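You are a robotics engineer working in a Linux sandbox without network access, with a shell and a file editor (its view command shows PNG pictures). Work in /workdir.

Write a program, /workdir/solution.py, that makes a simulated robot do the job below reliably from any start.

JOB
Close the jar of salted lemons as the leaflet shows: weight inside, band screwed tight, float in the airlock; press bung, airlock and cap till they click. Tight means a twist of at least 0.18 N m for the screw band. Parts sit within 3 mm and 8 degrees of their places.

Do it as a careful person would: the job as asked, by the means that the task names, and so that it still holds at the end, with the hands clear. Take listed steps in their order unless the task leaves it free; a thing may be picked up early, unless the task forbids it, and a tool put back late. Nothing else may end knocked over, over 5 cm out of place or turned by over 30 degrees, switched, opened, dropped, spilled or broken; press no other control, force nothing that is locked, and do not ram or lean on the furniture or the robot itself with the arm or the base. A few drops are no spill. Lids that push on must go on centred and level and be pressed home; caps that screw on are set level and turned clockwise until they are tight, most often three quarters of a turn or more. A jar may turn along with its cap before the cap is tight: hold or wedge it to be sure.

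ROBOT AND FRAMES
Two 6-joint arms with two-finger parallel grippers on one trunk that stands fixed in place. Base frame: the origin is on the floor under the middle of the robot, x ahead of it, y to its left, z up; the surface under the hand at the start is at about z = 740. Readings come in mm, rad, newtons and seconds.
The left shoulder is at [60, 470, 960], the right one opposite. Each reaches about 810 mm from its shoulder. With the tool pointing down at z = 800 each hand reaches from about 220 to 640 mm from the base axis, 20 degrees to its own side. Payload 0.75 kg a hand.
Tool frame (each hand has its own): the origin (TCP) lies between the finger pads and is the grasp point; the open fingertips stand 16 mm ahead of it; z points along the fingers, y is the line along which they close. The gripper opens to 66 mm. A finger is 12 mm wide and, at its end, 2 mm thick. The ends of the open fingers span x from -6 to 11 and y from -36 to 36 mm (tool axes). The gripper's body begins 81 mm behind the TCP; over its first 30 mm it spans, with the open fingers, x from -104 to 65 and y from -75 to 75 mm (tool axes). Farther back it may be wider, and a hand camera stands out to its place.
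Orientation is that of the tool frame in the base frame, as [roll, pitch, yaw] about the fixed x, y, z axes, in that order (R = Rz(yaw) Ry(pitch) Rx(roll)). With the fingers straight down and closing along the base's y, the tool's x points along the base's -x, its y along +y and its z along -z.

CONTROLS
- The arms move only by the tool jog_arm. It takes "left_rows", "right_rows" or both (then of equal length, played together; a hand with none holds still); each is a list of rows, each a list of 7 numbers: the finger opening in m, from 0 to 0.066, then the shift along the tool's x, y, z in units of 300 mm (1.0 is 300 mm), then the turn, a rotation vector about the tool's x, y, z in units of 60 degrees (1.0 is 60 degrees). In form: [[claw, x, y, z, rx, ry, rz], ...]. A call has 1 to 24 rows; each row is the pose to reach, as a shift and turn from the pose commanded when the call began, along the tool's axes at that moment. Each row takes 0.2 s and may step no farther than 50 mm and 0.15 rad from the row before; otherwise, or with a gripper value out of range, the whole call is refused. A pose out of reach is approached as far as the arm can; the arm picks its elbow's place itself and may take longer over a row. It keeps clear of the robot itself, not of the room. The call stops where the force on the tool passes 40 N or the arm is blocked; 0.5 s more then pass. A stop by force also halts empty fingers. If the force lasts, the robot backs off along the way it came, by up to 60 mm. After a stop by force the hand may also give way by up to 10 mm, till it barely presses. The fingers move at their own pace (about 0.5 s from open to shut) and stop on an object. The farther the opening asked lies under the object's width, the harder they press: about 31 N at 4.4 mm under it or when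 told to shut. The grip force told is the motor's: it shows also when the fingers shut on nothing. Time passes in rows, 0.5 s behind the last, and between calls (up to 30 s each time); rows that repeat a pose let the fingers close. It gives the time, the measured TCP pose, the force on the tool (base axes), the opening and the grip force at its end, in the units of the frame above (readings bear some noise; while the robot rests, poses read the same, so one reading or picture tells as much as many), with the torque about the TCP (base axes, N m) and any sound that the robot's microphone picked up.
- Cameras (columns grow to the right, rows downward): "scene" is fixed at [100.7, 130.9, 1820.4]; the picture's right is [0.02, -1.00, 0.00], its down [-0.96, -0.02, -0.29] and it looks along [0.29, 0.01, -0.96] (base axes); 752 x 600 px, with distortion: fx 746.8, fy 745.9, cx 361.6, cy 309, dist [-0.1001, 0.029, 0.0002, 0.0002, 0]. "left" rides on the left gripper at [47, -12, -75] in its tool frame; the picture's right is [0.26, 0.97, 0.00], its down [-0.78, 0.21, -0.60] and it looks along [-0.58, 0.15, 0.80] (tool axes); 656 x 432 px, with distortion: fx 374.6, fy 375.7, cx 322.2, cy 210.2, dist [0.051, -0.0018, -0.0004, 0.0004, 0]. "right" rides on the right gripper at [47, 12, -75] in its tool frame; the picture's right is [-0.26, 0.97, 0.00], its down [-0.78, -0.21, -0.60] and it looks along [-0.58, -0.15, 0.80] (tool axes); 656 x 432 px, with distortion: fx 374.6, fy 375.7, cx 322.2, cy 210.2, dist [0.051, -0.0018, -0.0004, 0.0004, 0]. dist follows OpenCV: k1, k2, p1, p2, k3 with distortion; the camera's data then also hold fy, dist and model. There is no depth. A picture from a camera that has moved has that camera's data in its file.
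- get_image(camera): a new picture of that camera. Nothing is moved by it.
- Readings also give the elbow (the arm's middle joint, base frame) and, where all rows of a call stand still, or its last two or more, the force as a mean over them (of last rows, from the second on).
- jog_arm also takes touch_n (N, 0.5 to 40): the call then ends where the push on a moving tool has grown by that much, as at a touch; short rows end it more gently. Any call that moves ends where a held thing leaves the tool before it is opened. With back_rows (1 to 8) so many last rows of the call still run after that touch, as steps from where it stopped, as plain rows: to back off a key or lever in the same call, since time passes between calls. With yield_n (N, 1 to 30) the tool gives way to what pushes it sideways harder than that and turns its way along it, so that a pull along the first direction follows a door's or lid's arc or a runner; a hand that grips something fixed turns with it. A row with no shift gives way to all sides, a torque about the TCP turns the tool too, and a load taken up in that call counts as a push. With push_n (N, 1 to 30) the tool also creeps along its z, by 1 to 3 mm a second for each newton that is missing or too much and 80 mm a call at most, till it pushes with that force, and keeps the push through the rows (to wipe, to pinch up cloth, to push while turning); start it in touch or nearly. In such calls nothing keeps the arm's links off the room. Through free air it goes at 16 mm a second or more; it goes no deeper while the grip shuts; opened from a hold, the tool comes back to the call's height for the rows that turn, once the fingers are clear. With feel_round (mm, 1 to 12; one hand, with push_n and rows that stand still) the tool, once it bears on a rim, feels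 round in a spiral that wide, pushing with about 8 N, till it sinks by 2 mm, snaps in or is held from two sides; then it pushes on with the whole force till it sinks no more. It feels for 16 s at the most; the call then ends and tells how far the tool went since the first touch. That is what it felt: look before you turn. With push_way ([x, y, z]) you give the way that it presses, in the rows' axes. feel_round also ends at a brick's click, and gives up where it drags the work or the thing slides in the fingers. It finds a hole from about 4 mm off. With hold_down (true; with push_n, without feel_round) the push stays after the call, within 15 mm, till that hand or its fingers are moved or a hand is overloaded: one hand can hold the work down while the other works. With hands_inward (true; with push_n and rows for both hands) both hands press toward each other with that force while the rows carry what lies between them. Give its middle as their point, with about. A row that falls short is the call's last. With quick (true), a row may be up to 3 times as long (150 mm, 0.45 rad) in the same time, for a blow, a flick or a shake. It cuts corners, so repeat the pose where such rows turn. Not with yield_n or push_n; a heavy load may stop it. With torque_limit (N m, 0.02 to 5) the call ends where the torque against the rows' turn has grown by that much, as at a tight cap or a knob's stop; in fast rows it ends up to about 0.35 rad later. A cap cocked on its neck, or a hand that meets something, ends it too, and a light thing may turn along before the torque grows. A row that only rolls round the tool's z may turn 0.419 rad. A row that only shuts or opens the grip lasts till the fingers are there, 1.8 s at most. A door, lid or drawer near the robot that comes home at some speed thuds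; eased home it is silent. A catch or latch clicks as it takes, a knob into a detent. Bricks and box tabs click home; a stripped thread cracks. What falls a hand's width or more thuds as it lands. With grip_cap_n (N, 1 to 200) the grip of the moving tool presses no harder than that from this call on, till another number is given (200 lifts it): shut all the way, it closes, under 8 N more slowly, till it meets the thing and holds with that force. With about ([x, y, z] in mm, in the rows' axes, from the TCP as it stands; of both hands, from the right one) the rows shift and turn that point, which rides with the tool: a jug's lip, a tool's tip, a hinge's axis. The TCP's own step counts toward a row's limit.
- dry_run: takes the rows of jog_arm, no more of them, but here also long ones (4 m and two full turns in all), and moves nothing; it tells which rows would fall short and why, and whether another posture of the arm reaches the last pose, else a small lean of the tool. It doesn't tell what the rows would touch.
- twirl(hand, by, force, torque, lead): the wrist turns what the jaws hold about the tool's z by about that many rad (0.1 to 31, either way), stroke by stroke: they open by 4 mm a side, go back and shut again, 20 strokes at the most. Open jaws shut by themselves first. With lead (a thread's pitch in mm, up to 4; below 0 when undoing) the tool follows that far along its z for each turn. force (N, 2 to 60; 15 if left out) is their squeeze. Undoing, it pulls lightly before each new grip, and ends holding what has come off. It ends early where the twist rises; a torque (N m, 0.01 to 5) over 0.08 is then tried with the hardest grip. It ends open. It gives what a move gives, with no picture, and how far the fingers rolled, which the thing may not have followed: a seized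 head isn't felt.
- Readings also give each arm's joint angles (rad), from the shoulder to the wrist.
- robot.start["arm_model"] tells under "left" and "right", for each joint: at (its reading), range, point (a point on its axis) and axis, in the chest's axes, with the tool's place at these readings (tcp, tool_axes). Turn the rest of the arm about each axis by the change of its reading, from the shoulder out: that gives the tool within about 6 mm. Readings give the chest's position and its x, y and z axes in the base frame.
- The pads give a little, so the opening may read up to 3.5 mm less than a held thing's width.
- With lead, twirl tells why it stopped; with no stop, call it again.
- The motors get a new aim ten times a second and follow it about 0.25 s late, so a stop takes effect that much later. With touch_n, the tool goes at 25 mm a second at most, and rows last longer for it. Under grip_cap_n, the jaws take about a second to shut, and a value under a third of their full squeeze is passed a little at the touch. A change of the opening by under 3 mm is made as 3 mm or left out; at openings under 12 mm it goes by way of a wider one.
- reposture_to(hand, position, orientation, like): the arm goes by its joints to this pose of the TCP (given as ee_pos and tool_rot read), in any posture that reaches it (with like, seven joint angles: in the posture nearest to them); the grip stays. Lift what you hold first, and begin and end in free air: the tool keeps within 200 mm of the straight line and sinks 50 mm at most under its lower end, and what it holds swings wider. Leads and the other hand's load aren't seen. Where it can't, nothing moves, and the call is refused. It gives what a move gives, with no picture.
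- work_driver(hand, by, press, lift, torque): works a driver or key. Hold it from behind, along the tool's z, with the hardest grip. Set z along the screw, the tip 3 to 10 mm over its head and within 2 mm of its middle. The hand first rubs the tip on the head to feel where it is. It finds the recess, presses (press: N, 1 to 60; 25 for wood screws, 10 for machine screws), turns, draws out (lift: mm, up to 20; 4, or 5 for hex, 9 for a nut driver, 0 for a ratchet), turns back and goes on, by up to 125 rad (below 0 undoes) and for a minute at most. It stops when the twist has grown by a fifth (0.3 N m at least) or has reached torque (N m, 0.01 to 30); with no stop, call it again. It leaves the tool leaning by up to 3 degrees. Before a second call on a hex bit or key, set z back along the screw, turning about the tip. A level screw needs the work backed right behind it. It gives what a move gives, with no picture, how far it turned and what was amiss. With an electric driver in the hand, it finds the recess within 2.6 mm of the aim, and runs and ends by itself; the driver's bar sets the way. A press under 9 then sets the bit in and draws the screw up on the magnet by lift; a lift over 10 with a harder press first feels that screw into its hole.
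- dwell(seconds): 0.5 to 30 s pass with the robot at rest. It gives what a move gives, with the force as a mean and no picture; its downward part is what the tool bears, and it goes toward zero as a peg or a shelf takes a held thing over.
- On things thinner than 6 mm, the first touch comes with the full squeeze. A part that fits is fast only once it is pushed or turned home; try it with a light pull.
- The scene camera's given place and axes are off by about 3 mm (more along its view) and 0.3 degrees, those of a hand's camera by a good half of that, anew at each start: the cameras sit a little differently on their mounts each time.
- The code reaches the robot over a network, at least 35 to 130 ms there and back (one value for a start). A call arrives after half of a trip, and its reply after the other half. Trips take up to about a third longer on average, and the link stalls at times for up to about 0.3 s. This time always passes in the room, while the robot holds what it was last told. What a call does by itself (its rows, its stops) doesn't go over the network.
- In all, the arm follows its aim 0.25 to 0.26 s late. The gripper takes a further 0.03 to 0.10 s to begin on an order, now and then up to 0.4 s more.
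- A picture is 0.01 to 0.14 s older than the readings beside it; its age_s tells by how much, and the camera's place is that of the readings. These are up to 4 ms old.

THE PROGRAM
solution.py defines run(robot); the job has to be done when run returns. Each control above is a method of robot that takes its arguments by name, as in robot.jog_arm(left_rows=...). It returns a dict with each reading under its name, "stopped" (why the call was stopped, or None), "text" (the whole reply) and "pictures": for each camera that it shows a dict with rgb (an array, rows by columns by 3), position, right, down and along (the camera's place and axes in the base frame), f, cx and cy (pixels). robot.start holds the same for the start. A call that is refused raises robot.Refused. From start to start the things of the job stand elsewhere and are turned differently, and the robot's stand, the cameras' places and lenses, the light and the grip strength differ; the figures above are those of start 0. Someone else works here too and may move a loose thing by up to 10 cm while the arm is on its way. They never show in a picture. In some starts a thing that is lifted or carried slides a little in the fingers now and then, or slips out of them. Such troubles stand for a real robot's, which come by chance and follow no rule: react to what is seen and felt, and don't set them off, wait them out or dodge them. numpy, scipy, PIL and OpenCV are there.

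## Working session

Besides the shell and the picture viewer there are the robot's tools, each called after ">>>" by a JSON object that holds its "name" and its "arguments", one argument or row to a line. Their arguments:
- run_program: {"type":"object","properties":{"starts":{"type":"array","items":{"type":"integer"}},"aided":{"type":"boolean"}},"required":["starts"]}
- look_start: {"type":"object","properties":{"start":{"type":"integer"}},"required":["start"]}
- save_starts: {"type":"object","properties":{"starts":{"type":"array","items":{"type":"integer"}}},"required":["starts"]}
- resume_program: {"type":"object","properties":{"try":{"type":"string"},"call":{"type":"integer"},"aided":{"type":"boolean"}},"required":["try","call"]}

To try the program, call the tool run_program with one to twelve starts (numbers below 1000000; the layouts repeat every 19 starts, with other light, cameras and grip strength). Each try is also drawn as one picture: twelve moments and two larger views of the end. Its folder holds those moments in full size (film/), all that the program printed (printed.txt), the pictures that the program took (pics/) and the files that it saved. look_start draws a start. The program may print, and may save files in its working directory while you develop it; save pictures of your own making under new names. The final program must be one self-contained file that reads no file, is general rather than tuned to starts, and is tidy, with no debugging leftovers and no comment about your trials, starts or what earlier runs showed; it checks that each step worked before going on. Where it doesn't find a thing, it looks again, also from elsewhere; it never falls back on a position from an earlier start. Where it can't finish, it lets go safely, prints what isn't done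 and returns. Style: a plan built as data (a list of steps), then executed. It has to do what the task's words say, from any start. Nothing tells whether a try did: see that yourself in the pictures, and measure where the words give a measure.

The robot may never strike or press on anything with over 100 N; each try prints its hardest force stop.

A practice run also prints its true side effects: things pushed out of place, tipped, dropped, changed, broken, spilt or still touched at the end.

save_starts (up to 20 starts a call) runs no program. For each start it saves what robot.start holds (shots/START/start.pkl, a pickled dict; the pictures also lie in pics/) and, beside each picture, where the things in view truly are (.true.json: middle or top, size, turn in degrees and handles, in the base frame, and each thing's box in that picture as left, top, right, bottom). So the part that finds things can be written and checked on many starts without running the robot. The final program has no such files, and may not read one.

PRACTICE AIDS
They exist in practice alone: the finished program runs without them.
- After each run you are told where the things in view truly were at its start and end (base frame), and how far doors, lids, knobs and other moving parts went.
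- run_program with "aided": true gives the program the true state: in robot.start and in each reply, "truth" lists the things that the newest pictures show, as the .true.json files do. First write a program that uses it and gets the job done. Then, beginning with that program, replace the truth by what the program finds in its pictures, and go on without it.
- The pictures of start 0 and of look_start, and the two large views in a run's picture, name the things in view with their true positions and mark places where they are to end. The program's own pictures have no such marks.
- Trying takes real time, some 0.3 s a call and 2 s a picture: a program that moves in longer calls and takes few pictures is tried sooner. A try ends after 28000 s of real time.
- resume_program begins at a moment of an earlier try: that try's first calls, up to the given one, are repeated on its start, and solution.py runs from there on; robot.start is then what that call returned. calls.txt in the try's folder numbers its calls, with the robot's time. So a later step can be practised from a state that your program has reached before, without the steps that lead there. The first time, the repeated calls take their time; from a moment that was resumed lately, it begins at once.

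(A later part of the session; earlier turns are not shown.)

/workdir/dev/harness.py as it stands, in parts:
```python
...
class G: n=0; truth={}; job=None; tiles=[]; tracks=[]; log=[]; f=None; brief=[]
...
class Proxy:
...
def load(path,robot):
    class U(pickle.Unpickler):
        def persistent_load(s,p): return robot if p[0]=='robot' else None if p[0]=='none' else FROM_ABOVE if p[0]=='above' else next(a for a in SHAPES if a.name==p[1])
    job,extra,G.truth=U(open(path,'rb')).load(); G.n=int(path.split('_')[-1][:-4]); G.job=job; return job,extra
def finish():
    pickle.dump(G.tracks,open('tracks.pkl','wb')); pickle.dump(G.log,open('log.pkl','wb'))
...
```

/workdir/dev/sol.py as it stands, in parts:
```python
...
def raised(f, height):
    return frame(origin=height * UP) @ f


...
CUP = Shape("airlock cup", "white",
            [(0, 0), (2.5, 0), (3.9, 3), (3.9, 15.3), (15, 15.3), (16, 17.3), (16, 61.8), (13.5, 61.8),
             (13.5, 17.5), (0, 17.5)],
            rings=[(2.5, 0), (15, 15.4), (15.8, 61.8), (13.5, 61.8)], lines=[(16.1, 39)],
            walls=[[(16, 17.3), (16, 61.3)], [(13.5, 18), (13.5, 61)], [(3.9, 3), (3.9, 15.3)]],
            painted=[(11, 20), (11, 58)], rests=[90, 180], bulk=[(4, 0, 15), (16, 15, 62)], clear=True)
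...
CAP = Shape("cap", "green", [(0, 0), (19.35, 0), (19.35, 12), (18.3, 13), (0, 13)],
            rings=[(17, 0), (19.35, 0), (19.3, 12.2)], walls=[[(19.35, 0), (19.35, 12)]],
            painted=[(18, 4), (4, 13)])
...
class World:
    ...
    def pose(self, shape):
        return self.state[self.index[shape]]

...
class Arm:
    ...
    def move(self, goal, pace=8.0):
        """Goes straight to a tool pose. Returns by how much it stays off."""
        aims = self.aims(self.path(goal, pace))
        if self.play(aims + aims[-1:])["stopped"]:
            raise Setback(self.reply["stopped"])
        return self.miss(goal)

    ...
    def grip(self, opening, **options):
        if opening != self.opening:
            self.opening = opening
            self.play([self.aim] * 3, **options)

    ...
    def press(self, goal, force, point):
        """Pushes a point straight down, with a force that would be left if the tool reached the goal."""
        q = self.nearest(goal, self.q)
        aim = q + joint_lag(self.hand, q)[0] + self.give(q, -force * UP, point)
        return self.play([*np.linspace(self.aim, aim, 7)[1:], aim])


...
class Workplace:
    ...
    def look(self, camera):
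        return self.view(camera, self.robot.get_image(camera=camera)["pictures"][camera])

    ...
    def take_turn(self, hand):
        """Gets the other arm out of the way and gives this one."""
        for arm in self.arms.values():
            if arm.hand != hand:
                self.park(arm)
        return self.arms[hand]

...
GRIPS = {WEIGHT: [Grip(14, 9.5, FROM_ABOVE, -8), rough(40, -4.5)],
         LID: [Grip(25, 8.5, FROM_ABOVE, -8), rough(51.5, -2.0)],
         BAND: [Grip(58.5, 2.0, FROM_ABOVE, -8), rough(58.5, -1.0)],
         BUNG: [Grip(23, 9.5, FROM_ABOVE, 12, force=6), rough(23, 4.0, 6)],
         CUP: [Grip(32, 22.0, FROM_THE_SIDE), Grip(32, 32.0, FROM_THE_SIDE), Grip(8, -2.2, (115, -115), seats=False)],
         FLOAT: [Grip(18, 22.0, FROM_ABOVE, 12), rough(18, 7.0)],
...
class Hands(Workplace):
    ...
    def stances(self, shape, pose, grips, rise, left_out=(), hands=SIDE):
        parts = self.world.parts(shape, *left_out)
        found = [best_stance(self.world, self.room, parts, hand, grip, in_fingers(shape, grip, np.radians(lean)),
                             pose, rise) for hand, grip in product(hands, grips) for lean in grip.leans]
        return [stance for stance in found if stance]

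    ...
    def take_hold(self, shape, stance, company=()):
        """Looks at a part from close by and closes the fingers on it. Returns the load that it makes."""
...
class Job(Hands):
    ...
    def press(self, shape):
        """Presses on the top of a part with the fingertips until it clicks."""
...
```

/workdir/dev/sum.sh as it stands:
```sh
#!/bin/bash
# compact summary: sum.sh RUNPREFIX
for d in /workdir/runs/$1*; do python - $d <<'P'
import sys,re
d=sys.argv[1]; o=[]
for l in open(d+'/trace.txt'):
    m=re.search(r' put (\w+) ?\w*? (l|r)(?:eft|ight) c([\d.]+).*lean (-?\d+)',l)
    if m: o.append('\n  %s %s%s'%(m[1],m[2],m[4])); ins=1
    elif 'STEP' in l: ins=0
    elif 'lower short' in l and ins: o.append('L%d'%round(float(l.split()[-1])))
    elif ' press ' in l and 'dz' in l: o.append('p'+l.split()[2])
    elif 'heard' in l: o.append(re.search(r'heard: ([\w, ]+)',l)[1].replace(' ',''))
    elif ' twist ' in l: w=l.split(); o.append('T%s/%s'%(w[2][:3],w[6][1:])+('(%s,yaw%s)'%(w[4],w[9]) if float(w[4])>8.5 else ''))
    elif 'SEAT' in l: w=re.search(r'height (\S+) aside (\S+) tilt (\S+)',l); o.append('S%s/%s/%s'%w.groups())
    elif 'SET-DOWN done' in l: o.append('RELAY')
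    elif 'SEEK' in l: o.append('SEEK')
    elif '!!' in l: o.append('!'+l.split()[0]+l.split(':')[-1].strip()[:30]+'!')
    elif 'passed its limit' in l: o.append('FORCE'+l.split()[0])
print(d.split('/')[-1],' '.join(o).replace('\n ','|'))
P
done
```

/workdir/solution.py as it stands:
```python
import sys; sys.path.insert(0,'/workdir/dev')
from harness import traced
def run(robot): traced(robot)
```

>>> {"name": "run_program", "arguments": {
  "starts": [60,61,62,66,68,69],
  "aided": true
}}

```text
start 60: the program ran to its end; ended at 533 s after 438 calls; force stops 0; side effects: none; picture: runs/042_start60/film.png
truly, at the start (base frame, mm): lemon jar middle [368.0, 1.0, 807.0], turned 124.0 degrees; brown weight middle [421.0, 395.0, 751.0], turned 25.0 degrees; white jar lid middle [484.0, 59.0, 750.0], turned 43.0 degrees; orange float middle [344.0, 103.0, 756.0], turned -117.0 degrees; screw band middle [600.0, -219.0, 749.0], turned 96.0 degrees; red bung middle [351.0, 321.0, 750.0], turned -52.0 degrees; airlock cup middle [334.0, 207.0, 756.0], turned 1.0 degrees; green airlock cap middle [297.0, -128.0, 746.0], turned 76.0 degrees; leaflet middle [651.0, 68.0, 873.0], turned -91.0 degrees; airlock drainer middle [480.0, 280.0, 754.0], turned -90.0 degrees
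truly, at the end (base frame, mm): lemon jar middle [367.0, 3.0, 807.0], turned 116.0 degrees; white jar lid middle [367.0, 3.0, 879.0], turned 122.0 degrees; orange float middle [368.0, 1.0, 926.0], turned -134.0 degrees; screw band middle [367.0, 3.0, 872.0], turned -161.0 degrees; red bung middle [367.0, 3.0, 889.0], turned -70.0 degrees; airlock cup middle [367.0, 3.0, 915.0], turned -170.0 degrees; green airlock cap middle [367.0, 3.0, 943.0], turned 106.0 degrees; airlock drainer middle [480.0, 280.0, 754.0], turned -90.0 degrees; green pizza box lid flap middle [280.0, -695.0, 741.0], turned to 0.0 degrees (shut 90.0, open 0.0)
truly, parts that move: green pizza box lid flap turns from 90 (shut) to 0 (open) degrees: 0 at the start, 0 to 0 on the way, 0 at the end

start 61: the program ran to its end; ended at 525 s after 443 calls; force stops 0; side effects: none; picture: runs/042_start61/film.png
truly, at the start (base frame, mm): lemon jar middle [379.0, 125.0, 807.0], turned -29.0 degrees; brown weight middle [480.0, -85.0, 751.0], turned -140.0 degrees; white jar lid middle [357.0, -140.0, 750.0], turned -114.0 degrees; orange float middle [497.0, 123.0, 756.0], turned -6.0 degrees; screw band middle [457.0, -208.0, 749.0], turned 135.0 degrees; red bung middle [531.0, 337.0, 750.0], turned -45.0 degrees; airlock cup middle [495.0, 412.0, 756.0], turned -150.0 degrees; green airlock cap middle [562.0, -242.0, 746.0], turned -157.0 degrees; airlock drainer middle [480.0, 280.0, 754.0], turned -90.0 degrees; leaflet middle [661.0, 60.0, 873.0], turned -90.0 degrees; salt mill middle [690.0, 370.0, 830.0], turned -90.0 degrees
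truly, at the end (base frame, mm): lemon jar middle [378.0, 125.0, 807.0], turned -33.0 degrees; brown weight middle [379.0, 126.0, 855.0], turned -62.0 degrees; white jar lid middle [378.0, 126.0, 879.0], turned 4.0 degrees; orange float middle [377.0, 127.0, 926.0], turned -6.0 degrees; screw band middle [378.0, 125.0, 872.0], turned 83.0 degrees; red bung middle [378.0, 125.0, 890.0], turned -106.0 degrees; airlock cup middle [378.0, 125.0, 915.0], turned 47.0 degrees; green airlock cap middle [378.0, 125.0, 943.0], turned -67.0 degrees; airlock drainer middle [480.0, 280.0, 754.0], turned -90.0 degrees; green pizza box lid flap middle [280.0, -695.0, 741.0], turned to 0.0 degrees (shut 90.0, open 0.0)
truly, parts that move: green pizza box lid flap turns from 90 (shut) to 0 (open) degrees: 0 at the start, 0 to 0 on the way, 0 at the end

start 62: the program ran to its end; ended at 579 s after 462 calls; force stops 0; side effects: none; picture: runs/042_start62/film.png
truly, at the start (base frame, mm): lemon jar middle [455.0, -79.0, 807.0], turned -143.0 degrees; brown weight middle [399.0, 206.0, 751.0], turned 169.0 degrees; white jar lid middle [333.0, -139.0, 750.0], turned -177.0 degrees; orange float middle [359.0, -20.0, 756.0], turned 178.0 degrees; screw band middle [353.0, 68.0, 749.0], turned 179.0 degrees; red bung middle [410.0, 285.0, 750.0], turned 131.0 degrees; airlock cup middle [447.0, 93.0, 756.0], turned -26.0 degrees; green airlock cap middle [488.0, -242.0, 746.0], turned 48.0 degrees; airlock drainer middle [480.0, 230.0, 754.0], turned -90.0 degrees; leaflet middle [638.0, -20.0, 873.0], turned -89.0 degrees
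truly, at the end (base frame, mm): lemon jar middle [454.0, -81.0, 807.0], turned -145.0 degrees; white jar lid middle [454.0, -81.0, 879.0], turned -78.0 degrees; screw band middle [454.0, -81.0, 872.0], turned -137.0 degrees; red bung middle [454.0, -81.0, 890.0], turned 75.0 degrees; airlock cup middle [454.0, -81.0, 915.0], turned 140.0 degrees; green airlock cap middle [454.0, -81.0, 943.0], turned 58.0 degrees; airlock drainer middle [480.0, 230.0, 754.0], turned -90.0 degrees; green pizza box lid flap middle [280.0, -745.0, 741.0], turned to 0.0 degrees (shut 90.0, open 0.0)
truly, parts that move: green pizza box lid flap turns from 90 (shut) to 0 (open) degrees: 0 at the start, 0 to 0 on the way, 0 at the end

start 66: the program ran to its end; ended at 792 s after 616 calls; force stops 7, the hardest at 40 N; side effects: none; picture: runs/042_start66/film.png
truly, at the start (base frame, mm): lemon jar middle [342.0, -125.0, 807.0], turned 157.0 degrees; brown weight middle [455.0, 24.0, 751.0], turned 157.0 degrees; white jar lid middle [596.0, -295.0, 750.0], turned -75.0 degrees; orange float middle [438.0, -191.0, 756.0], turned -62.0 degrees; screw band middle [327.0, 22.0, 749.0], turned 150.0 degrees; red bung middle [395.0, 224.0, 750.0], turned -39.0 degrees; airlock cup middle [308.0, 130.0, 756.0], turned 127.0 degrees; green airlock cap middle [348.0, 113.0, 746.0], turned 171.0 degrees; airlock drainer middle [480.0, 230.0, 754.0], turned -90.0 degrees; leaflet middle [644.0, 33.0, 873.0], turned -95.0 degrees
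truly, at the end (base frame, mm): lemon jar middle [342.0, -125.0, 807.0], turned 157.0 degrees; white jar lid middle [342.0, -125.0, 879.0], turned -154.0 degrees; screw band middle [342.0, -125.0, 872.0], turned -165.0 degrees; red bung middle [342.0, -125.0, 889.0], turned -176.0 degrees; airlock cup middle [342.0, -125.0, 915.0], turned 78.0 degrees; green airlock cap middle [342.0, -125.0, 943.0], turned 160.0 degrees; airlock drainer middle [480.0, 230.0, 754.0], turned -90.0 degrees; green pizza box lid flap middle [280.0, -745.0, 741.0], turned to 0.0 degrees (shut 90.0, open 0.0)
truly, parts that move: green pizza box lid flap turns from 90 (shut) to 0 (open) degrees: 0 at the start, 0 to 0 on the way, 0 at the end
#456 press the cap: the cap hasn't clicked
#478 press the cap: the cap hasn't clicked
#500 press the cap: the cap hasn't clicked
#524 press the cap: the cap hasn't clicked
#546 press the cap: the cap hasn't clicked
#568 press the cap: the cap hasn't clicked
#591 press the cap: the cap hasn't clicked
#613 press the cap: the cap hasn't clicked
#613 Giving up: the cap hasn't clicked
#615 Not done: press the cap

start 68: the program ran to its end; ended at 555 s after 460 calls; force stops 0; side effects: none; picture: runs/042_start68/film.png
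truly, at the start (base frame, mm): lemon jar middle [382.0, 23.0, 807.0], turned -13.0 degrees; brown weight middle [422.0, 133.0, 751.0], turned 141.0 degrees; white jar lid middle [440.0, -108.0, 750.0], turned -113.0 degrees; orange float middle [330.0, 185.0, 756.0], turned -87.0 degrees; screw band middle [514.0, -255.0, 749.0], turned -79.0 degrees; red bung middle [393.0, 271.0, 750.0], turned -102.0 degrees; airlock cup middle [577.0, 307.0, 756.0], turned -85.0 degrees; green airlock cap middle [502.0, -16.0, 746.0], turned -87.0 degrees; airlock drainer middle [480.0, 280.0, 754.0], turned -90.0 degrees; leaflet middle [649.0, 47.0, 873.0], turned -89.0 degrees; salt mill middle [690.0, 370.0, 830.0], turned -90.0 degrees
truly, at the end (base frame, mm): lemon jar middle [380.0, 23.0, 807.0], turned -17.0 degrees; brown weight middle [380.0, 23.0, 855.0], turned -163.0 degrees; white jar lid middle [381.0, 24.0, 879.0], turned 161.0 degrees; orange float middle [380.0, 25.0, 926.0], turned -107.0 degrees; screw band middle [380.0, 23.0, 872.0], turned -172.0 degrees; red bung middle [381.0, 24.0, 890.0], turned -131.0 degrees; airlock cup middle [381.0, 24.0, 915.0], turned 171.0 degrees; green airlock cap middle [381.0, 24.0, 943.0], turned -106.0 degrees; airlock drainer middle [480.0, 280.0, 754.0], turned -90.0 degrees; green pizza box lid flap middle [280.0, -695.0, 741.0], turned to 0.0 degrees (shut 90.0, open 0.0)
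truly, parts that move: green pizza box lid flap turns from 90 (shut) to 0 (open) degrees: 0 at the start, 0 to 0 on the way, 0 at the end

start 69: the program ran to its end; ended at 509 s after 423 calls; force stops 0; side effects: none; picture: runs/042_start69/film.png
truly, at the start (base frame, mm): lemon jar middle [429.0, 139.0, 807.0], turned 95.0 degrees; brown weight middle [289.0, 265.0, 751.0], turned -70.0 degrees; white jar lid middle [482.0, -199.0, 750.0], turned -149.0 degrees; orange float middle [335.0, 3.0, 756.0], turned -73.0 degrees; screw band middle [373.0, -197.0, 749.0], turned -29.0 degrees; red bung middle [337.0, 128.0, 750.0], turned -15.0 degrees; airlock cup middle [486.0, 390.0, 756.0], turned 79.0 degrees; green airlock cap middle [407.0, -74.0, 746.0], turned 109.0 degrees; leaflet middle [600.0, 78.0, 873.0], turned -91.0 degrees; airlock drainer middle [442.0, 342.0, 754.0], turned -80.0 degrees
truly, at the end (base frame, mm): lemon jar middle [428.0, 137.0, 807.0], turned 86.0 degrees; brown weight middle [428.0, 137.0, 855.0], turned -97.0 degrees; orange float middle [427.0, 138.0, 926.0], turned -62.0 degrees; screw band middle [428.0, 137.0, 872.0], turned -91.0 degrees; red bung middle [428.0, 137.0, 890.0], turned -111.0 degrees; airlock cup middle [428.0, 137.0, 915.0], turned 39.0 degrees; green airlock cap middle [428.0, 137.0, 943.0], turned 127.0 degrees; airlock drainer middle [442.0, 342.0, 754.0], turned -80.0 degrees; green pizza box lid flap middle [230.0, -645.0, 741.0], turned to 0.0 degrees (shut 90.0, open 0.0); pot of basil middle [595.0, -450.0, 865.0], turned -70.0 degrees; green pizza box right lid wing middle [322.0, -739.0, 741.0], turned to 0.0 degrees (shut 90.0, open 0.0); green pizza box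 lid middle [230.0, -742.0, 741.0], turned to 0.0 degrees (shut 90.0, open 0.0); salt mill middle [640.0, 420.0, 830.0], turned -90.0 degrees
truly, parts that move: green pizza box lid flap turns from 90 (shut) to 0 (open) degrees: 0 at the start, 0 to 0 on the way, 0 at the end; green pizza box right lid wing turns from 90 (shut) to 0 (open) degrees: 0 at the start, 0 to 0 on the way, 0 at the end; green pizza box lid turns from 90 (shut) to 0 (open) degrees: 0 at the start, 0 to 0 on the way, 0 at the end; green pizza box left lid wing turns from 90 (shut) to 0 (open) degrees: 0 at the start, 0 to 0 on the way, 0 at the end
```

```bash
cd /workdir && dev/sum.sh 042; sed -n '/STEP place cap/,/#478/p' runs/042_start66/trace.txt | cut -c1-170 | grep -v "    move" | head -70
```

```text
042_start60 | weight l-16 L1 S106.3/0.7/0.3 | lid l-16 L1 L1 S128.5/0.4/0.7 | band r-14 L1 L1 S128.3/0.2/0.3 T4.2/.13 T4.2/.13 T0.9/.59(9.34,yaw117.0) T0.1/.66(9.47,yaw116.0) S122.4/0.4/0.4 | bung l8 L-2 L0 p8 p12 S140.4/0.9/0.6 p10 p14 p18 p22 snap p26 S139.1/0.5/0.3 | airlock l-61 L6 L1 L0 p10 p14 snap p18 S143.1/0.2/0.2 | float l21 L-3 S167.7/2.5/1.7 | cap r15 L-2 L0 p10 snap,pop p14 snap p18 S195.4/0.3/0.5
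042_start61 | weight r-40 L-2 S106.5/0.3/1.1 | lid r-39 L2 L1 S129.4/0.5/0.5 | band r-42 L8 L-1 L1 S128.6/0.5/0.1 T5.7/.12 T3.9/.60(9.73,yaw-30.0) T0.1/.73(9.85,yaw-33.0) S122.7/0.9/0.3 | bung l7 L-3 L0 p8 p12 S140.1/0.5/0.6 p10 p14 p18 p22 snap p26 S138.9/0.6/0.7 | airlock l-81 L0 L1 p10 p14 snap p18 S143.4/0.6/0.2 | float l12 L1 S168.7/1.6/1.1 | cap r40 L-2 L0 snap p10 pop snap S195.2/1.7/2.0
042_start62 | weight l-40 L0 S106.1/1.7/0.4 | lid r-8 L1 L1 S129.3/0.7/0.7 | band r-14 L0 L1 S128.1/1.5/0.3 T4.7/.16 T4.6/.14(9.48,yaw-143.0) T0.5/.71(10.02,yaw-144.0) T0.1/.52(10.16,yaw-145.0) S122.5/0.7/0.3 | bung l40 L-2 L1 p8 p12 S139.7/1.2/0.3 p10 p14 p18 p22 snap p26 S138.4/0.9/0.6 | airlock l-90 L3 L-2 p10 p14 snap p18 S143.6/0.2/0.3 | float r16 L-1 S168.9/1.6/1.3 | cap r15 L0 L-1 p10 snap p14 S194.8/0.4/0.5
042_start66 | weight r-24 L-5 S106.0/1.7/0.4 | lid r-7 L2 L2 S127.5/0.2/0.1 | band r-8 L1 L3 S130.7/1.7/7.9 T5.8/.10 T3.9/.51(9.74,yaw158.0) T0.1/.39(9.90,yaw158.0) S121.7/0.6/0.8 | bung l32 L-2 L-1 p8 p12 S138.5/0.6/0.4 p10 p14 p18 p22 snap p26 S138.2/0.5/0.9 | airlock l-70 L1 L-1 p10 p14 p18 snap p22 S142.8/0.3/0.2 | float r9 L1 S169.7/0.2/1.1 | cap r24 L-1 L0 p10 snap,pop p14 p18 p22 S195.1/0.9/0.5 p10 p14 p18 p22 p26 p30 FORCE#452 p34 S194.9/0.4/0.7 !#456the cap hasn't clicked! p10 p14 p18 p22 p26 p30 p34 S195.3/0.3/0.8 !#478the cap hasn't clicked! p10 p14 p18 p22 p26 p30 FORCE#496 p34 S195.2/0.4/0.8 !#500the cap hasn't clicked! p10 p14 p18 p22 p26 p30 FORCE#520 p34 S195.0/0.4/0.8 !#524the cap hasn't clicked! p10 p14 p18 p22 p26 p30 FORCE#542 p34 S195.3/0.5/0.8 !#546the cap hasn't clicked! p10 p14 p18 p22 p26 p30 FORCE#564 p34 S195.3/0.4/0.7 !#568the cap hasn't clicked! p10 p14 p18 p22 p26 p30 FORCE#587 p34 S194.8/0.4/0.7 !#591the cap hasn't clicked! p10 p14 p18 p22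 p26 p30 FORCE#609 p34 S195.3/0.6/0.7 !#613the cap hasn't clicked! !#613the cap hasn't clicked! !#615press the cap!
042_start68 | weight l-7 L0 S106.6/0.8/1.0 | lid r-16 L2 L2 S128.9/0.1/0.4 | band r-14 L5 L0 L0 S128.3/0.3/0.4 T5.7/.14 T3.9/.58(9.65,yaw-13.0) T0.1/.45(9.80,yaw-17.0) S122.5/0.6/0.3 | bung l8 L1 L0 p8 p12 S139.6/0.5/0.7 p10 p14 p18 p22 snap p26 S138.5/0.9/0.3 | airlock l-91 L6 L6 L0 L-1 p10 p14 snap p18 S143.1/0.1/1.0 | float l16 L-2 S167.9/2.6/1.8 | cap r24 L-2 L0 p10 snap p14 S195.3/0.9/0.7
042_start69 | weight l-8 L0 S105.6/0.4/0.4 | lid r-40 L1 L1 S128.7/0.5/0.4 | band r-40 L0 L2 S129.3/2.1/0.5 T5.7/.17 T3.9/.57(9.74,yaw89.0) T0.1/.83(9.86,yaw86.0) S122.6/0.5/0.7 | bung l24 L0 L1 p8 p12 S140.0/1.2/0.1 p10 p14 p18 snap p22 S138.9/0.6/0.5 | airlock l-60 L-1 L0 p10 p14 snap p18 S142.8/0.2/0.5 | float l21 L-2 S167.3/1.4/1.5 | cap l24 L1 L0 p10 snap p14 S196.1/0.5/0.9
#396 STEP place cap
#396  take cap right c0.5 w38 lean 24 head 60 open 54 q[ 1.1  1.   0.9 -0.1  0.8  0.1]
#399   travel right gap 21 [ 1.1  1.   0.9 -0.1  0.8  0.1]
#401   see cap q0.57 sh0.83 d [-0.   1.8  0.6] tilt [ 0.4 -0.4 -0.2] rng 111
#403   see cap q0.61 sh0.94 d [-0.2  0.1  0.4] tilt [ 0.6 -0.1 -0.3] rng 108
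#406     lower short 1.0
#407   grip width 37.8
#409   see cap q0.69 sh0.92 d [0.3 0.3 0.1] tilt [ 0.6 -0.2 -0.3] rng 96
#409  put cap right c0.0 w38 lean 24 head 50 open 54 q[ 0.9  0.1  1.8 -0.   0.8  0. ]
#411   travel right gap 58 [ 1.1 -0.1  1.8 -0.1  1.   0.3]
#413   see band q0.63 sh0.37 d [ 0.6  0.6 -0.7] tilt [ 0.3 -0.2 -0.2] rng 249
#413   see airlock cup q0.54 sh0.94 d [ 0.3  0.3 -0.2] tilt [ 0.1 -0.1 -0.1] rng 215
#413   see bung q0.53 sh0.22 d [-0.3  0.2 -0. ] tilt [-0.2  0.1  0.1] rng 235
#415   see band q0.62 sh0.39 d [ 0.1 -0.3 -0.4] tilt [ 0.4 -0.1 -0.2] rng 247
#415   see airlock cup q0.51 sh0.92 d [ 0.1  0.1 -0.2] tilt [ 0.2  0.  -0.1] rng 213
#415   see bung q0.55 sh0.22 d [-0.3 -0.1 -0.1] tilt [-0.2  0.   0.1] rng 233
#416   travel right gap 29 [ 0.9  0.   1.8 -0.   0.9  0. ]
#419   see airlock cup q0.51 sh0.31 d [0.1 0.2 0.9] tilt [ 0.1  0.1 -0. ] rng 133
#419   see cap q0.69 sh0.91 d [ 0.2 -0.1 -0.2] tilt [-0.3  0.1  0.1] rng 96
#421     lower short -0.8
#422   see cap q0.68 sh0.91 d [-0. -0.  0.] tilt [ 0.   0.1 -0. ] rng 96
#423     lower short -0.4
#424     press 10 dz -0.8 F [-0.9 -1.3  5. ]
#425 EVENT jog_arm  ['heard: snap, pop']
#425     press 14 dz -1.2 F [ 1.   1.2 11.6]
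#426     press 18 dz -0.3 F [ 4.7  6.  17.2]
#427     press 22 dz -0.1 F [ 4.   4.2 20.8]
#433   travel right gap 25 [ 0.9  0.1  1.8 -0.   0.9  0. ]
#434   see cap q0.66 sh0.67 d [ 1.3 -0.2  1.2] tilt [-0.4  0.3  0.2] rng 120
#434 SEAT cap height 195.1 aside 0.9 tilt 0.5 [342.0, -125.0, 943.0]
#434   est-truth jar[ 0.6 -2.9 -0. ] ight[-0.1 -2.3  1.1] lid[ 0.5 -1.9 -0.9] band[ 0.1 -2.7 -1. ] bung[ 0.4 -1.8 -0.2]  cup[ 0.4 -1.9 -1. ] loat[-0.5 -2.9 -0.2] cap[ 0.4
#434 STEP press cap
#436   travel right gap 34 [ 0.9  0.1  1.6 -0.   1.4  0. ]
#438   see band q0.64 sh0.71 d [-1.1 -0.1 -0.6] tilt [-0.2 -0.   0. ] rng 212
#438   see airlock cup q0.55 sh0.25 d [ 0.  -0.   0.1] tilt [0.5 0.1 0. ] rng 175
#438   see jar q0.60 sh0.46 d [-0.1 -0.1 -0.2] tilt [ 0.4 -0.4 -0. ] rng 272
#440   see band q0.63 sh0.72 d [-0.4 -0.2 -0.3] tilt [-0.2  0.1  0. ] rng 210
#440   see airlock cup q0.53 sh0.25 d [ 0.  -0.1  0.1] tilt [0.5 0.1 0. ] rng 172
#440   see jar q0.59 sh0.45 d [-0.1 -0.1 -0.3] tilt [ 0.2 -0.3 -0. ] rng 269
#441   travel right gap 30 [ 0.9  0.3  1.3 -0.   1.5  0. ]
#446     press 10 dz -1.2 F [ 0.4 -0.1  7.6]
#447     press 14 dz -0.2 F [ 5.6  7.8 16.3]
#448     press 18 dz 0.1 F [ 1.7  3.2 18.2]
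#449     press 22 dz -0.0 F [ 7.1  8.9 24.6]
#450     press 26 dz -0.1 F [ 8.1  9.3 29.7]
#451     press 30 dz -0.1 F [ 3.5  3.  30.5]
#452 EVENT jog_arm stopped in row 5 (right hand): the force on the tool passed its limit at 40 N (the readings are from after the stop) []
#452     press 34 dz 0.4 F [-3.3 -3.4  0.1]
#455   travel right gap 33 [ 0.9  0.1  1.6 -0.   1.4  0. ]
#456   see band q0.63 sh0.73 d [ 0.8 -0.1  0.6] tilt [-0.3 -0.1  0. ] rng 219
#456   see airlock cup q0.48 sh0.24 d [ 0.3 -0.1  0.1] tilt [ 0.6  0.1 -0. ] rng 181
#456   see jar q0.60 sh0.24 d [-0.9 -0.3  0. ] tilt [ 1.3  0.9 -0. ] rng 278
#456   see cap q0.69 sh1.00 d [ 0.2 -0.1  1.8] tilt [0.1 0.7 0. ] rng 158
#456 SEAT cap height 194.9 aside 0.4 tilt 0.7 [342.0, -125.0, 943.0]
#456 !! press the cap: the cap hasn't clicked
#457 STEP press cap
#458   travel right gap 42 [ 0.9  0.1  1.6 -0.   1.4  0. ]
#460   see band q0.64 sh0.72 d [-0.7  0.1 -0.6] tilt [-0.4 -0.   0. ] rng 212
#460   see airlock cup q0.52 sh0.26 d [-0.1 -0.   0. ] tilt [0.4 0.1 0. ] rng 174
#460   see jar q0.60 sh0.46 d [ 0.  -0.  -0.1] tilt [-0.  -0.5  0. ] rng 271
#462   see band q0.63 sh0.72 d [-0.2 -0.1 -0. ] tilt [-0.4 -0.1  0. ] rng 208
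#462   see airlock cup q0.53 sh0.26 d [-0.  -0.   0.1] tilt [0.3 0.1 0. ] rng 171
#462   see jar q0.59 sh0.46 d [ 0.1 -0.  -0.2] tilt [-0.1 -0.4  0. ] rng 267
#463   travel right gap 29 [ 0.9  0.3  1.3 -0.   1.5  0. ]
#468     press 10 dz -0.4 F [1.7 2.1 9.7]
#469     press 14 dz -0.1 F [-0.7  0.8 12.8]
#470     press 18 dz 0.0 F [ 6.   7.5 19.9]
#471     press 22 dz 0.1 F [ 7.5  8.5 23.7]
#472     press 26 dz -0.3 F [ 5.1  6.  28.8]
#473     press 30 dz 0.0 F [ 0.   0.4 28.9]
```

```bash
cd /workdir && cat runs/0*/trace.txt 2>/dev/null | grep -o "heard: [a-z, ]*" | sort | uniq -c; grep -h "heard" runs/0*/printed.txt | grep -o "heard: [a-z, ]*" | sort | uniq -c; for d in runs/03[68]* runs/041*; do dev/sum.sh $(basename $d) | sed 's/.*| cap/cap/' ; done
```

```text
      6 heard: pop
     72 heard: snap
     10 heard: snap, pop
     12 heard: thud
      1 heard: thud, thud
      2 heard: snap
cap r-24 L-2 L0 p10 snap,pop p14 S195.3/0.5/5.2
cap l15 L1 L-1 p10 snap p14 pop S196.6/0.4/1.1
cap l16 L-2 L0 p10 snap,pop p14 snap S194.1/0.1/0.9
cap r31 L-2 L-1 p10 snap p14 S194.6/1.3/1.0
cap r53 L-3 L-1 snap p10 pop snap S194.1/0.3/0.5
cap r16 L1 L-1 p10 snap,pop p14 snap S195.1/0.3/0.7
cap r48 L2 L0 snap p10 S193.9/0.5/0.6
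041_start57 SEEK | weight l14 L1 S105.1/2.0/0.3 SEEK RELAY | lid l8 L2 L1 S128.1/1.5/0.5 SEEK | band r-30 L-1 L0 S127.8/0.3/0.4 T5.8/.13 T3.9/.65(9.72,yaw106.0) T0.3/.51(10.08,yaw102.0) S122.1/0.5/0.4 SEEK !#475the bung sits askew! !#485the fingers didn't get the bun! !#491the bung isn't where it was! SEEK !#520the bung sits askew! !#531the fingers didn't get the bun! !#544the fingers didn't get the bun! !#557the fingers didn't get the bun! !#563the bung isn't where it was! !#563the bung isn't where it was! !#565place the bung! !#565press the bung! !#565place the airlock cup! !#565press the airlock cup! !#565place the float! !#565place the cap! !#565press the cap!Traceback (most recent call last):
  File "<stdin>", line 10, in <module>
IndexError: list index out of range
Traceback (most recent call last):
  File "<stdin>", line 10, in <module>
IndexError: list index out of range
Traceback (most recent call last):
  File "<stdin>", line 10, in <module>
IndexError: list index out of range
```

```bash
cd /workdir && ls runs/042_start66/*.pkl | tr '\n' ' '; cat > dev/pulltest.py <<'E'
from harness import *
def pull(robot,state):
    robot=Proxy(robot); job,_=load(state,robot); robot.start=pickle.load(open('/workdir/shots/0/start.pkl','rb'))
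    job.room.inland
    st=min(job.stances(CAP,job.world.pose(CAP),GRIPS[CAP][:1],40,job.stack),key=effort)
    st=st._replace(grip=st.grip._replace(floor=3.0))
    load_=job.take_hold(CAP,st,[CUP]); arm=load_.arm; t=arm.tool
    for h in (1,2,3,4,6,8,11,15):
        arm.move(raised(t,h)); r=arm.reply
        print(h,'dz %.1f'%(arm.tool-t)[2,3],r[arm.hand+'_ft_force'],r['text'].partition('heard')[2][:20].split('\n')[0],arm.width)
    job.look('scene'); print([(k,v['centre']) for k,v in G.truth.items() if 'airlock c' in k or 'jar' in k])
    finish()
E
printf "import sys; sys.path.insert(0,'/workdir/dev')\nfrom pulltest import pull\ndef run(robot): pull(robot,'/workdir/runs/042_start66/state_434.pkl')\n" > solution.py
```

```text
runs/042_start66/log.pkl runs/042_start66/state_105.pkl runs/042_start66/state_144.pkl runs/042_start66/state_21.pkl runs/042_start66/state_241.pkl runs/042_start66/state_288.pkl runs/042_start66/state_308.pkl runs/042_start66/state_353.pkl runs/042_start66/state_396.pkl runs/042_start66/state_434.pkl runs/042_start66/state_457.pkl runs/042_start66/state_479.pkl runs/042_start66/state_501.pkl runs/042_start66/state_525.pkl runs/042_start66/state_547.pkl runs/042_start66/state_569.pkl runs/042_start66/state_592.pkl runs/042_start66/state_62.pkl runs/042_start66/tracks.pkl 
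```

>>> {"name": "resume_program", "arguments": {
  "try": "runs/042_start66",
  "call": 434,
  "aided": true
}}

```text
start 66: the program ran to its end; ended at 552 s after 22 calls; force stops 0; side effects: fj cap is still touched; picture: runs/043_start66/film.png
truly, at the start (base frame, mm): lemon jar middle [342.0, -125.0, 807.0], turned 157.0 degrees; brown weight middle [455.0, 24.0, 751.0], turned 157.0 degrees; white jar lid middle [596.0, -295.0, 750.0], turned -75.0 degrees; orange float middle [438.0, -191.0, 756.0], turned -62.0 degrees; screw band middle [327.0, 22.0, 749.0], turned 150.0 degrees; red bung middle [395.0, 224.0, 750.0], turned -39.0 degrees; airlock cup middle [308.0, 130.0, 756.0], turned 127.0 degrees; green airlock cap middle [348.0, 113.0, 746.0], turned 171.0 degrees; airlock drainer middle [480.0, 230.0, 754.0], turned -90.0 degrees; leaflet middle [644.0, 33.0, 873.0], turned -95.0 degrees
truly, at the end (base frame, mm): lemon jar middle [342.0, -124.0, 807.0], turned 157.0 degrees; brown weight middle [342.0, -126.0, 855.0], turned -83.0 degrees; white jar lid middle [342.0, -125.0, 879.0], turned -154.0 degrees; orange float middle [343.0, -123.0, 941.0], turned -24.0 degrees; screw band middle [342.0, -124.0, 872.0], turned -165.0 degrees; red bung middle [342.0, -124.0, 905.0], turned -175.0 degrees; airlock cup middle [342.0, -124.0, 930.0], turned 79.0 degrees; green airlock cap middle [342.0, -123.0, 958.0], turned 160.0 degrees; leaflet middle [644.0, 33.0, 873.0], turned -95.0 degrees; airlock drainer middle [480.0, 230.0, 754.0], turned -90.0 degrees
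truly, parts that move: green pizza box lid flap turns from 90 (shut) to 0 (open) degrees: 0 at the start, 0 to 0 on the way, 0 at the end
1 dz 2.2 [-1.5, -0.9, -6.6]  37.8
2 dz 2.2 [9.2, 12.1, 0.5]  37.8
3 dz 3.1 [5.1, 6.8, -3.1]  37.8
4 dz 3.5 [1.8, 1.3, -6.6]  37.8
6 dz 7.7 [-0.1, -1.0, -7.4]  37.8
8 dz 7.8 [6.3, 7.6, -2.4]  37.8
11 dz 12.1 [0.7, 0.6, -8.2]  37.8
15 dz 15.2 [1.8, 0.6, -7.9]  37.8
[('lemon jar', [342.0, -124.0, 807.0]), ('white jar lid', [342.0, -125.0, 879.0]), ('airlock cup', [342.0, -124.0, 930.0]), ('green airlock cap', [342.0, -123.0, 958.0])]
```

```bash
cd /workdir && cut -c1-150 runs/043_start66/trace.txt; sed -n '/STEP press bung/,/STEP place float/p' runs/042_start66/trace.txt | cut -c1-150 | grep -v "see \|travel"
```

```text
#434  take cap right c0.0 w38 lean 8 head 50 open 54 q[ 0.9  0.2  1.6 -0.   1.2  0. ]
#436     move z250.6 off [-0.3  0.2 -0.7] F [ 1.4  1.8 -7.3]
#437   travel right gap 25 [ 0.9  0.2  1.5 -0.   1.3  0. ]
#438     move z220.9 off [-0.4  0.6 -1.4] F [1.5 1.2 6.3]
#439   see cap q0.61 sh1.00 d [-1.  -0.1  0.7] tilt [ 0.4 -0.2 -0.1] rng 115
#440     move z216.8 off [-0.1 -0.4  0.4] F [0.6 0.9 4.7]
#441   see cap q0.62 sh1.00 d [-0.4  0.1  0.8] tilt [ 0.8 -0.1 -0.1] rng 113
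#442     move z213.7 off [-0.3 -1.2 -1.2] F [0.4 1.1 5.6]
#445     move z205.2 off [-0.7 -0.4  0.2] F [0.9 0.9 5.1]
#446     move z201.2 off [-0.3  1.1 -0.9] F [0.5 0.2 5.1]
#446     lower short -0.9
#447   grip width 37.8
#448     move z200.5 off [0.2 0.3 1.2] F [-1.5 -0.9 -6.6]
#449     move z201.5 off [0.2 0.2 0.2] F [ 9.2 12.1  0.5]
#450     move z202.5 off [0.2 0.1 0.1] F [ 5.1  6.8 -3.1]
#451     move z203.5 off [ 0.3 -0.1 -0.5] F [ 1.8  1.3 -6.6]
#452 TRUE-MOVE orange float [343.0, -124.0, 929.0] -> [343.0, -123.0, 933.0]
#452 TRUE-MOVE red bung [342.0, -125.0, 893.0] -> [343.0, -124.0, 897.0]
#452 TRUE-MOVE airlock cup [342.0, -125.0, 919.0] -> [342.0, -124.0, 923.0]
#452 TRUE-MOVE green airlock cap [342.0, -124.0, 946.0] -> [342.0, -123.0, 950.0]
#452     move z205.5 off [0.7 0.8 1.7] F [-0.1 -1.  -7.4]
#453     move z207.5 off [-0.3  1.  -0.2] F [ 6.3  7.6 -2.4]
#454 TRUE-MOVE orange float [342.0, -123.0, 933.0] -> [342.0, -123.0, 938.0]
#454 TRUE-MOVE red bung [341.0, -124.0, 897.0] -> [342.0, -125.0, 902.0]
#454 TRUE-MOVE airlock cup [341.0, -123.0, 923.0] -> [342.0, -124.0, 927.0]
#454 TRUE-MOVE green airlock cap [341.0, -123.0, 951.0] -> [342.0, -124.0, 955.0]
#454     move z210.5 off [0.2 0.3 1.1] F [ 0.7  0.6 -8.2]
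#455     move z214.5 off [0.6 0.4 0.2] F [ 1.8  0.6 -7.9]
#288 STEP press bung
#291     move z211.7 off [0.3 0.3 0.7] F [0.6 2.6 4.8]
#293     move z209.1 off [0.1 0.1 0.1] F [0.9 1.2 4.9]
#297     move z173.5 off [0.5 0.4 0.2] F [2.1 1.9 5.5]
#298     move z162.5 off [0.3 0.2 0. ] F [ 1.4 -0.1  5.3]
#299     move z157.5 off [ 0.2  0.1 -0.1] F [0.7 0.8 4.8]
#300     press 10 dz -0.2 F [2.9 3.9 9.4]
#301     press 14 dz -0.1 F [ 1.7  1.8 13.5]
#302     press 18 dz -0.1 F [ 2.   3.1 15.6]
#303     press 22 dz -0.1 F [ 5.8  5.4 21.4]
#304 EVENT jog_arm  ['heard: snap']
#304     press 26 dz -1.0 F [ 4.9  6.1 25.9]
#305     move z180.9 off [-0.2 -0.6 -0.8] F [ 1.5  3.  -7.1]
#308 SEAT bung height 138.2 aside 0.5 tilt 0.9 [342.0, -125.0, 890.0]
#308   est-truth jar[ 1.2 -1.6 -0. ] cap[ 1.9 -1.5  0.5] loat[ 0.3 -1.3 -0. ]  cup[ 1.9 -0.6 -0.1] ight[ 0.5 -1.1  1.1] lid[ 1.2 -0.7 -1. ] band[ 0.8 
#308 STEP place airlock cup
#308  take airlock cup left c1.2 w32 lean -70 head 160 open 48 q[ 0.8  0.5  2.1  0.9  0.5 -2.6]
#309     move z201.7 off [ 0.4  0.5 -1. ] F [ 1.4  1.4 -7.2]
#314     move z44.6 off [-0.5  0.4 -1.1] F [1.2 0.1 4.4]
#316     move z40.4 off [ 0.2 -1.1  0.2] F [-6.9  5.4  3.5]
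#318     move z37.4 off [0.4 0.2 0.6] F [ 1.2 -0.6  4.1]
#319     move z16.1 off [ 0.1 -0.5  0.7] F [-5.4  5.9  5.3]
#320     move z12.1 off [ 0.  -0.2  1.8] F [ 1.3 -0.5  3.1]
#321     move z10.3 off [-0.3  1.1  0.7] F [-7.7  9.6 12.9]
#321     lower short -1.1
#322   grip width 30.4
#323     move z45.5 off [-0.5  0.  -0.4] F [-0.2 -0.1 -9.5]
#324  put airlock cup left c0.4 w32 lean -70 head 70 open 48 q[0.9 0.9 1.1 1.4 1.  1.3]
#325 reposture_to REFUSED it found no way there; nothing moved
#329     move z216.5 off [-0.3  0.4 -0.2] F [ 0.4 -0.4  4.2]
#331     move z211.8 off [0.  0.3 0.6] F [ 2.2 -0.1  4.7]
#333     move z232.3 off [ 0.3 -0.2 -2.6] F [ 2.9 -5.1 -7.5]
#335     move z207.8 off [ 0.5 -0.3  0.3] F [ 1.2 -1.   4.5]
#336     move z195.8 off [ 0.6  0.2 -0.5] F [ 2.1 -0.5  3.1]
#338     move z190.6 off [ 0.5 -0.7  0.9] F [-0.5  1.   3. ]
#340     move z181.6 off [0.6 0.6 0.9] F [-4.2  3.1  4.2]
#340     lower short 0.9
#342     move z173.8 off [-0.   0.7 -1. ] F [ 1.6 -0.3  3.6]
#342     lower short -1.0
#343     press 10 dz -0.2 F [-2.   2.2  9. ]
#344     press 14 dz 0.0 F [ 7.6 -8.7 12.1]
#345     press 18 dz -0.2 F [ 2.3 -1.5 16.9]
#346 EVENT jog_arm  ['heard: snap']
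#346     press 22 dz -0.7 F [ 2.6 -3.3 20.7]
#347     move z171.7 off [-0.  -0.3  0.1] F [-9.6 12.1  8.8]
#349     move z193.8 off [ 0.2 -0.3 -1.5] F [ 3.4 -4.  -7.2]
#351     move z233.5 off [-0.6 -0.4  0.7] F [ 2.2 -3.2 -7.1]
#353 SEAT airlock cup height 142.8 aside 0.3 tilt 0.2 [342.0, -124.0, 915.0]
#353   est-truth jar[ 0.9 -1.2 -0. ] cap[ 1.9 -1.6  0.5] loat[ 0.3 -1.4 -0. ] ight[ 0.3 -0.7  1.1] lid[ 0.9 -1.3 -1. ] band[ 0.5 -1.1 -1.1] bung[ 0.8 
#353 STEP place float
```

```bash
cd /workdir && cat > dev/pulltest.py <<'E'
from harness import *
def pull(robot,state,shape,floor,company):
    robot=Proxy(robot); job,_=load(state,robot); robot.start=pickle.load(open('/workdir/shots/0/start.pkl','rb'))
    st=min(job.stances(shape,job.world.pose(shape),GRIPS[shape][:1],40,job.stack),key=effort)
    st=st._replace(grip=st.grip._replace(floor=floor,force=200))
    job.take_turn(st.hand)
    load_=job.take_hold(shape,st,company); arm=load_.arm; t=arm.tool
    print(arm.reply['text'].partition('heard')[2][:20].split('\n')[0])
    for f in (0,4,8,12,16,20,25,30):
        arm.press(t,-f,t[:3,3]); r=arm.reply
        print(f,'dz %.1f'%(arm.tool-t)[2,3],r[arm.hand+'_ft_force'],r['text'].partition('heard')[2][:20].split('\n')[0],arm.width,[v['centre'][2] for k,v in G.truth.items() if 'airlock c' in k or 'jar' in k or 'bung' in k])
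        if (arm.tool-t)[2,3]>6: break
    job.look('scene'); print([(k,v['centre']) for k,v in G.truth.items() if 'airlock c' in k or 'jar' in k or 'bung' in k])
    finish()
E
printf "import sys; sys.path.insert(0,'/workdir/dev')\nfrom pulltest import *\ndef run(robot): pull(robot,'/workdir/runs/042_start66/state_396.pkl',CUP,32,[BAND])\n" > solution.py; grep -c heard runs/041*/trace.txt; sed -n 420,430p runs/042_start66/calls.txt | cut -c1-200
```

```text
0
420 511.1 s jog_arm
421 512.5 s jog_arm
422 512.6 s get_image
423 513.8 s jog_arm
424 515.8 s jog_arm
425 517.8 s jog_arm
426 519.8 s jog_arm
427 521.7 s jog_arm
428 522.7 s jog_arm
429 524.3 s jog_arm
430 525.9 s jog_arm
```

>>> {"name": "resume_program", "arguments": {
  "try": "runs/042_start66",
  "call": 396,
  "aided": true
}}

```text
start 66: the program ran to its end; ended at 509 s after 18 calls; force stops 0; side effects: fj airlock is still touched; picture: runs/044_start66/film.png
truly, at the start (base frame, mm): lemon jar middle [342.0, -125.0, 807.0], turned 157.0 degrees; brown weight middle [455.0, 24.0, 751.0], turned 157.0 degrees; white jar lid middle [596.0, -295.0, 750.0], turned -75.0 degrees; orange float middle [438.0, -191.0, 756.0], turned -62.0 degrees; screw band middle [327.0, 22.0, 749.0], turned 150.0 degrees; red bung middle [395.0, 224.0, 750.0], turned -39.0 degrees; airlock cup middle [308.0, 130.0, 756.0], turned 127.0 degrees; green airlock cap middle [348.0, 113.0, 746.0], turned 171.0 degrees; airlock drainer middle [480.0, 230.0, 754.0], turned -90.0 degrees; leaflet middle [644.0, 33.0, 873.0], turned -95.0 degrees
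truly, at the end (base frame, mm): lemon jar middle [341.0, -119.0, 815.0], turned 158.0 degrees; brown weight middle [342.0, -121.0, 863.0], turned -83.0 degrees; white jar lid middle [342.0, -120.0, 887.0], turned -154.0 degrees; orange float middle [343.0, -121.0, 933.0], turned -23.0 degrees; screw band middle [341.0, -120.0, 880.0], turned -165.0 degrees; red bung middle [342.0, -121.0, 897.0], turned -175.0 degrees; airlock cup middle [342.0, -121.0, 923.0], turned 79.0 degrees; green airlock cap middle [348.0, 113.0, 746.0], turned 171.0 degrees; leaflet middle [644.0, 33.0, 873.0], turned -95.0 degrees; airlock drainer middle [480.0, 230.0, 754.0], turned -90.0 degrees
truly, parts that move: green pizza box lid flap turns from 90 (shut) to 0 (open) degrees: 0 at the start, 0 to 0 on the way, 0 at the end

0 dz 0.1 [-2.9, -1.0, -3.3]  30.8 [807.0, 879.0, 890.0, 915.0, 746.0]
4 dz 0.1 [-4.3, -0.9, -7.3]  30.8 [808.0, 879.0, 890.0, 915.0, 746.0]
8 dz 0.2 [-5.4, -1.5, -12.1]  30.8 [808.0, 879.0, 890.0, 915.0, 746.0]
12 dz 1.4 [0.0, 0.5, -12.9]  30.8 [809.0, 880.0, 891.0, 917.0, 746.0]
16 dz 5.0 [-2.3, -0.8, -15.5]  30.8 [812.0, 884.0, 894.0, 920.0, 746.0]
20 dz 7.4 [12.1, 6.0, -16.4]  30.8 [815.0, 887.0, 897.0, 923.0, 746.0]
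[('lemon jar', [341.0, -119.0, 815.0]), ('white jar lid', [342.0, -120.0, 887.0]), ('red bung', [342.0, -121.0, 897.0]), ('airlock cup', [342.0, -121.0, 923.0]), ('green airlock cap', [348.0, 113.0, 746.0])]
```

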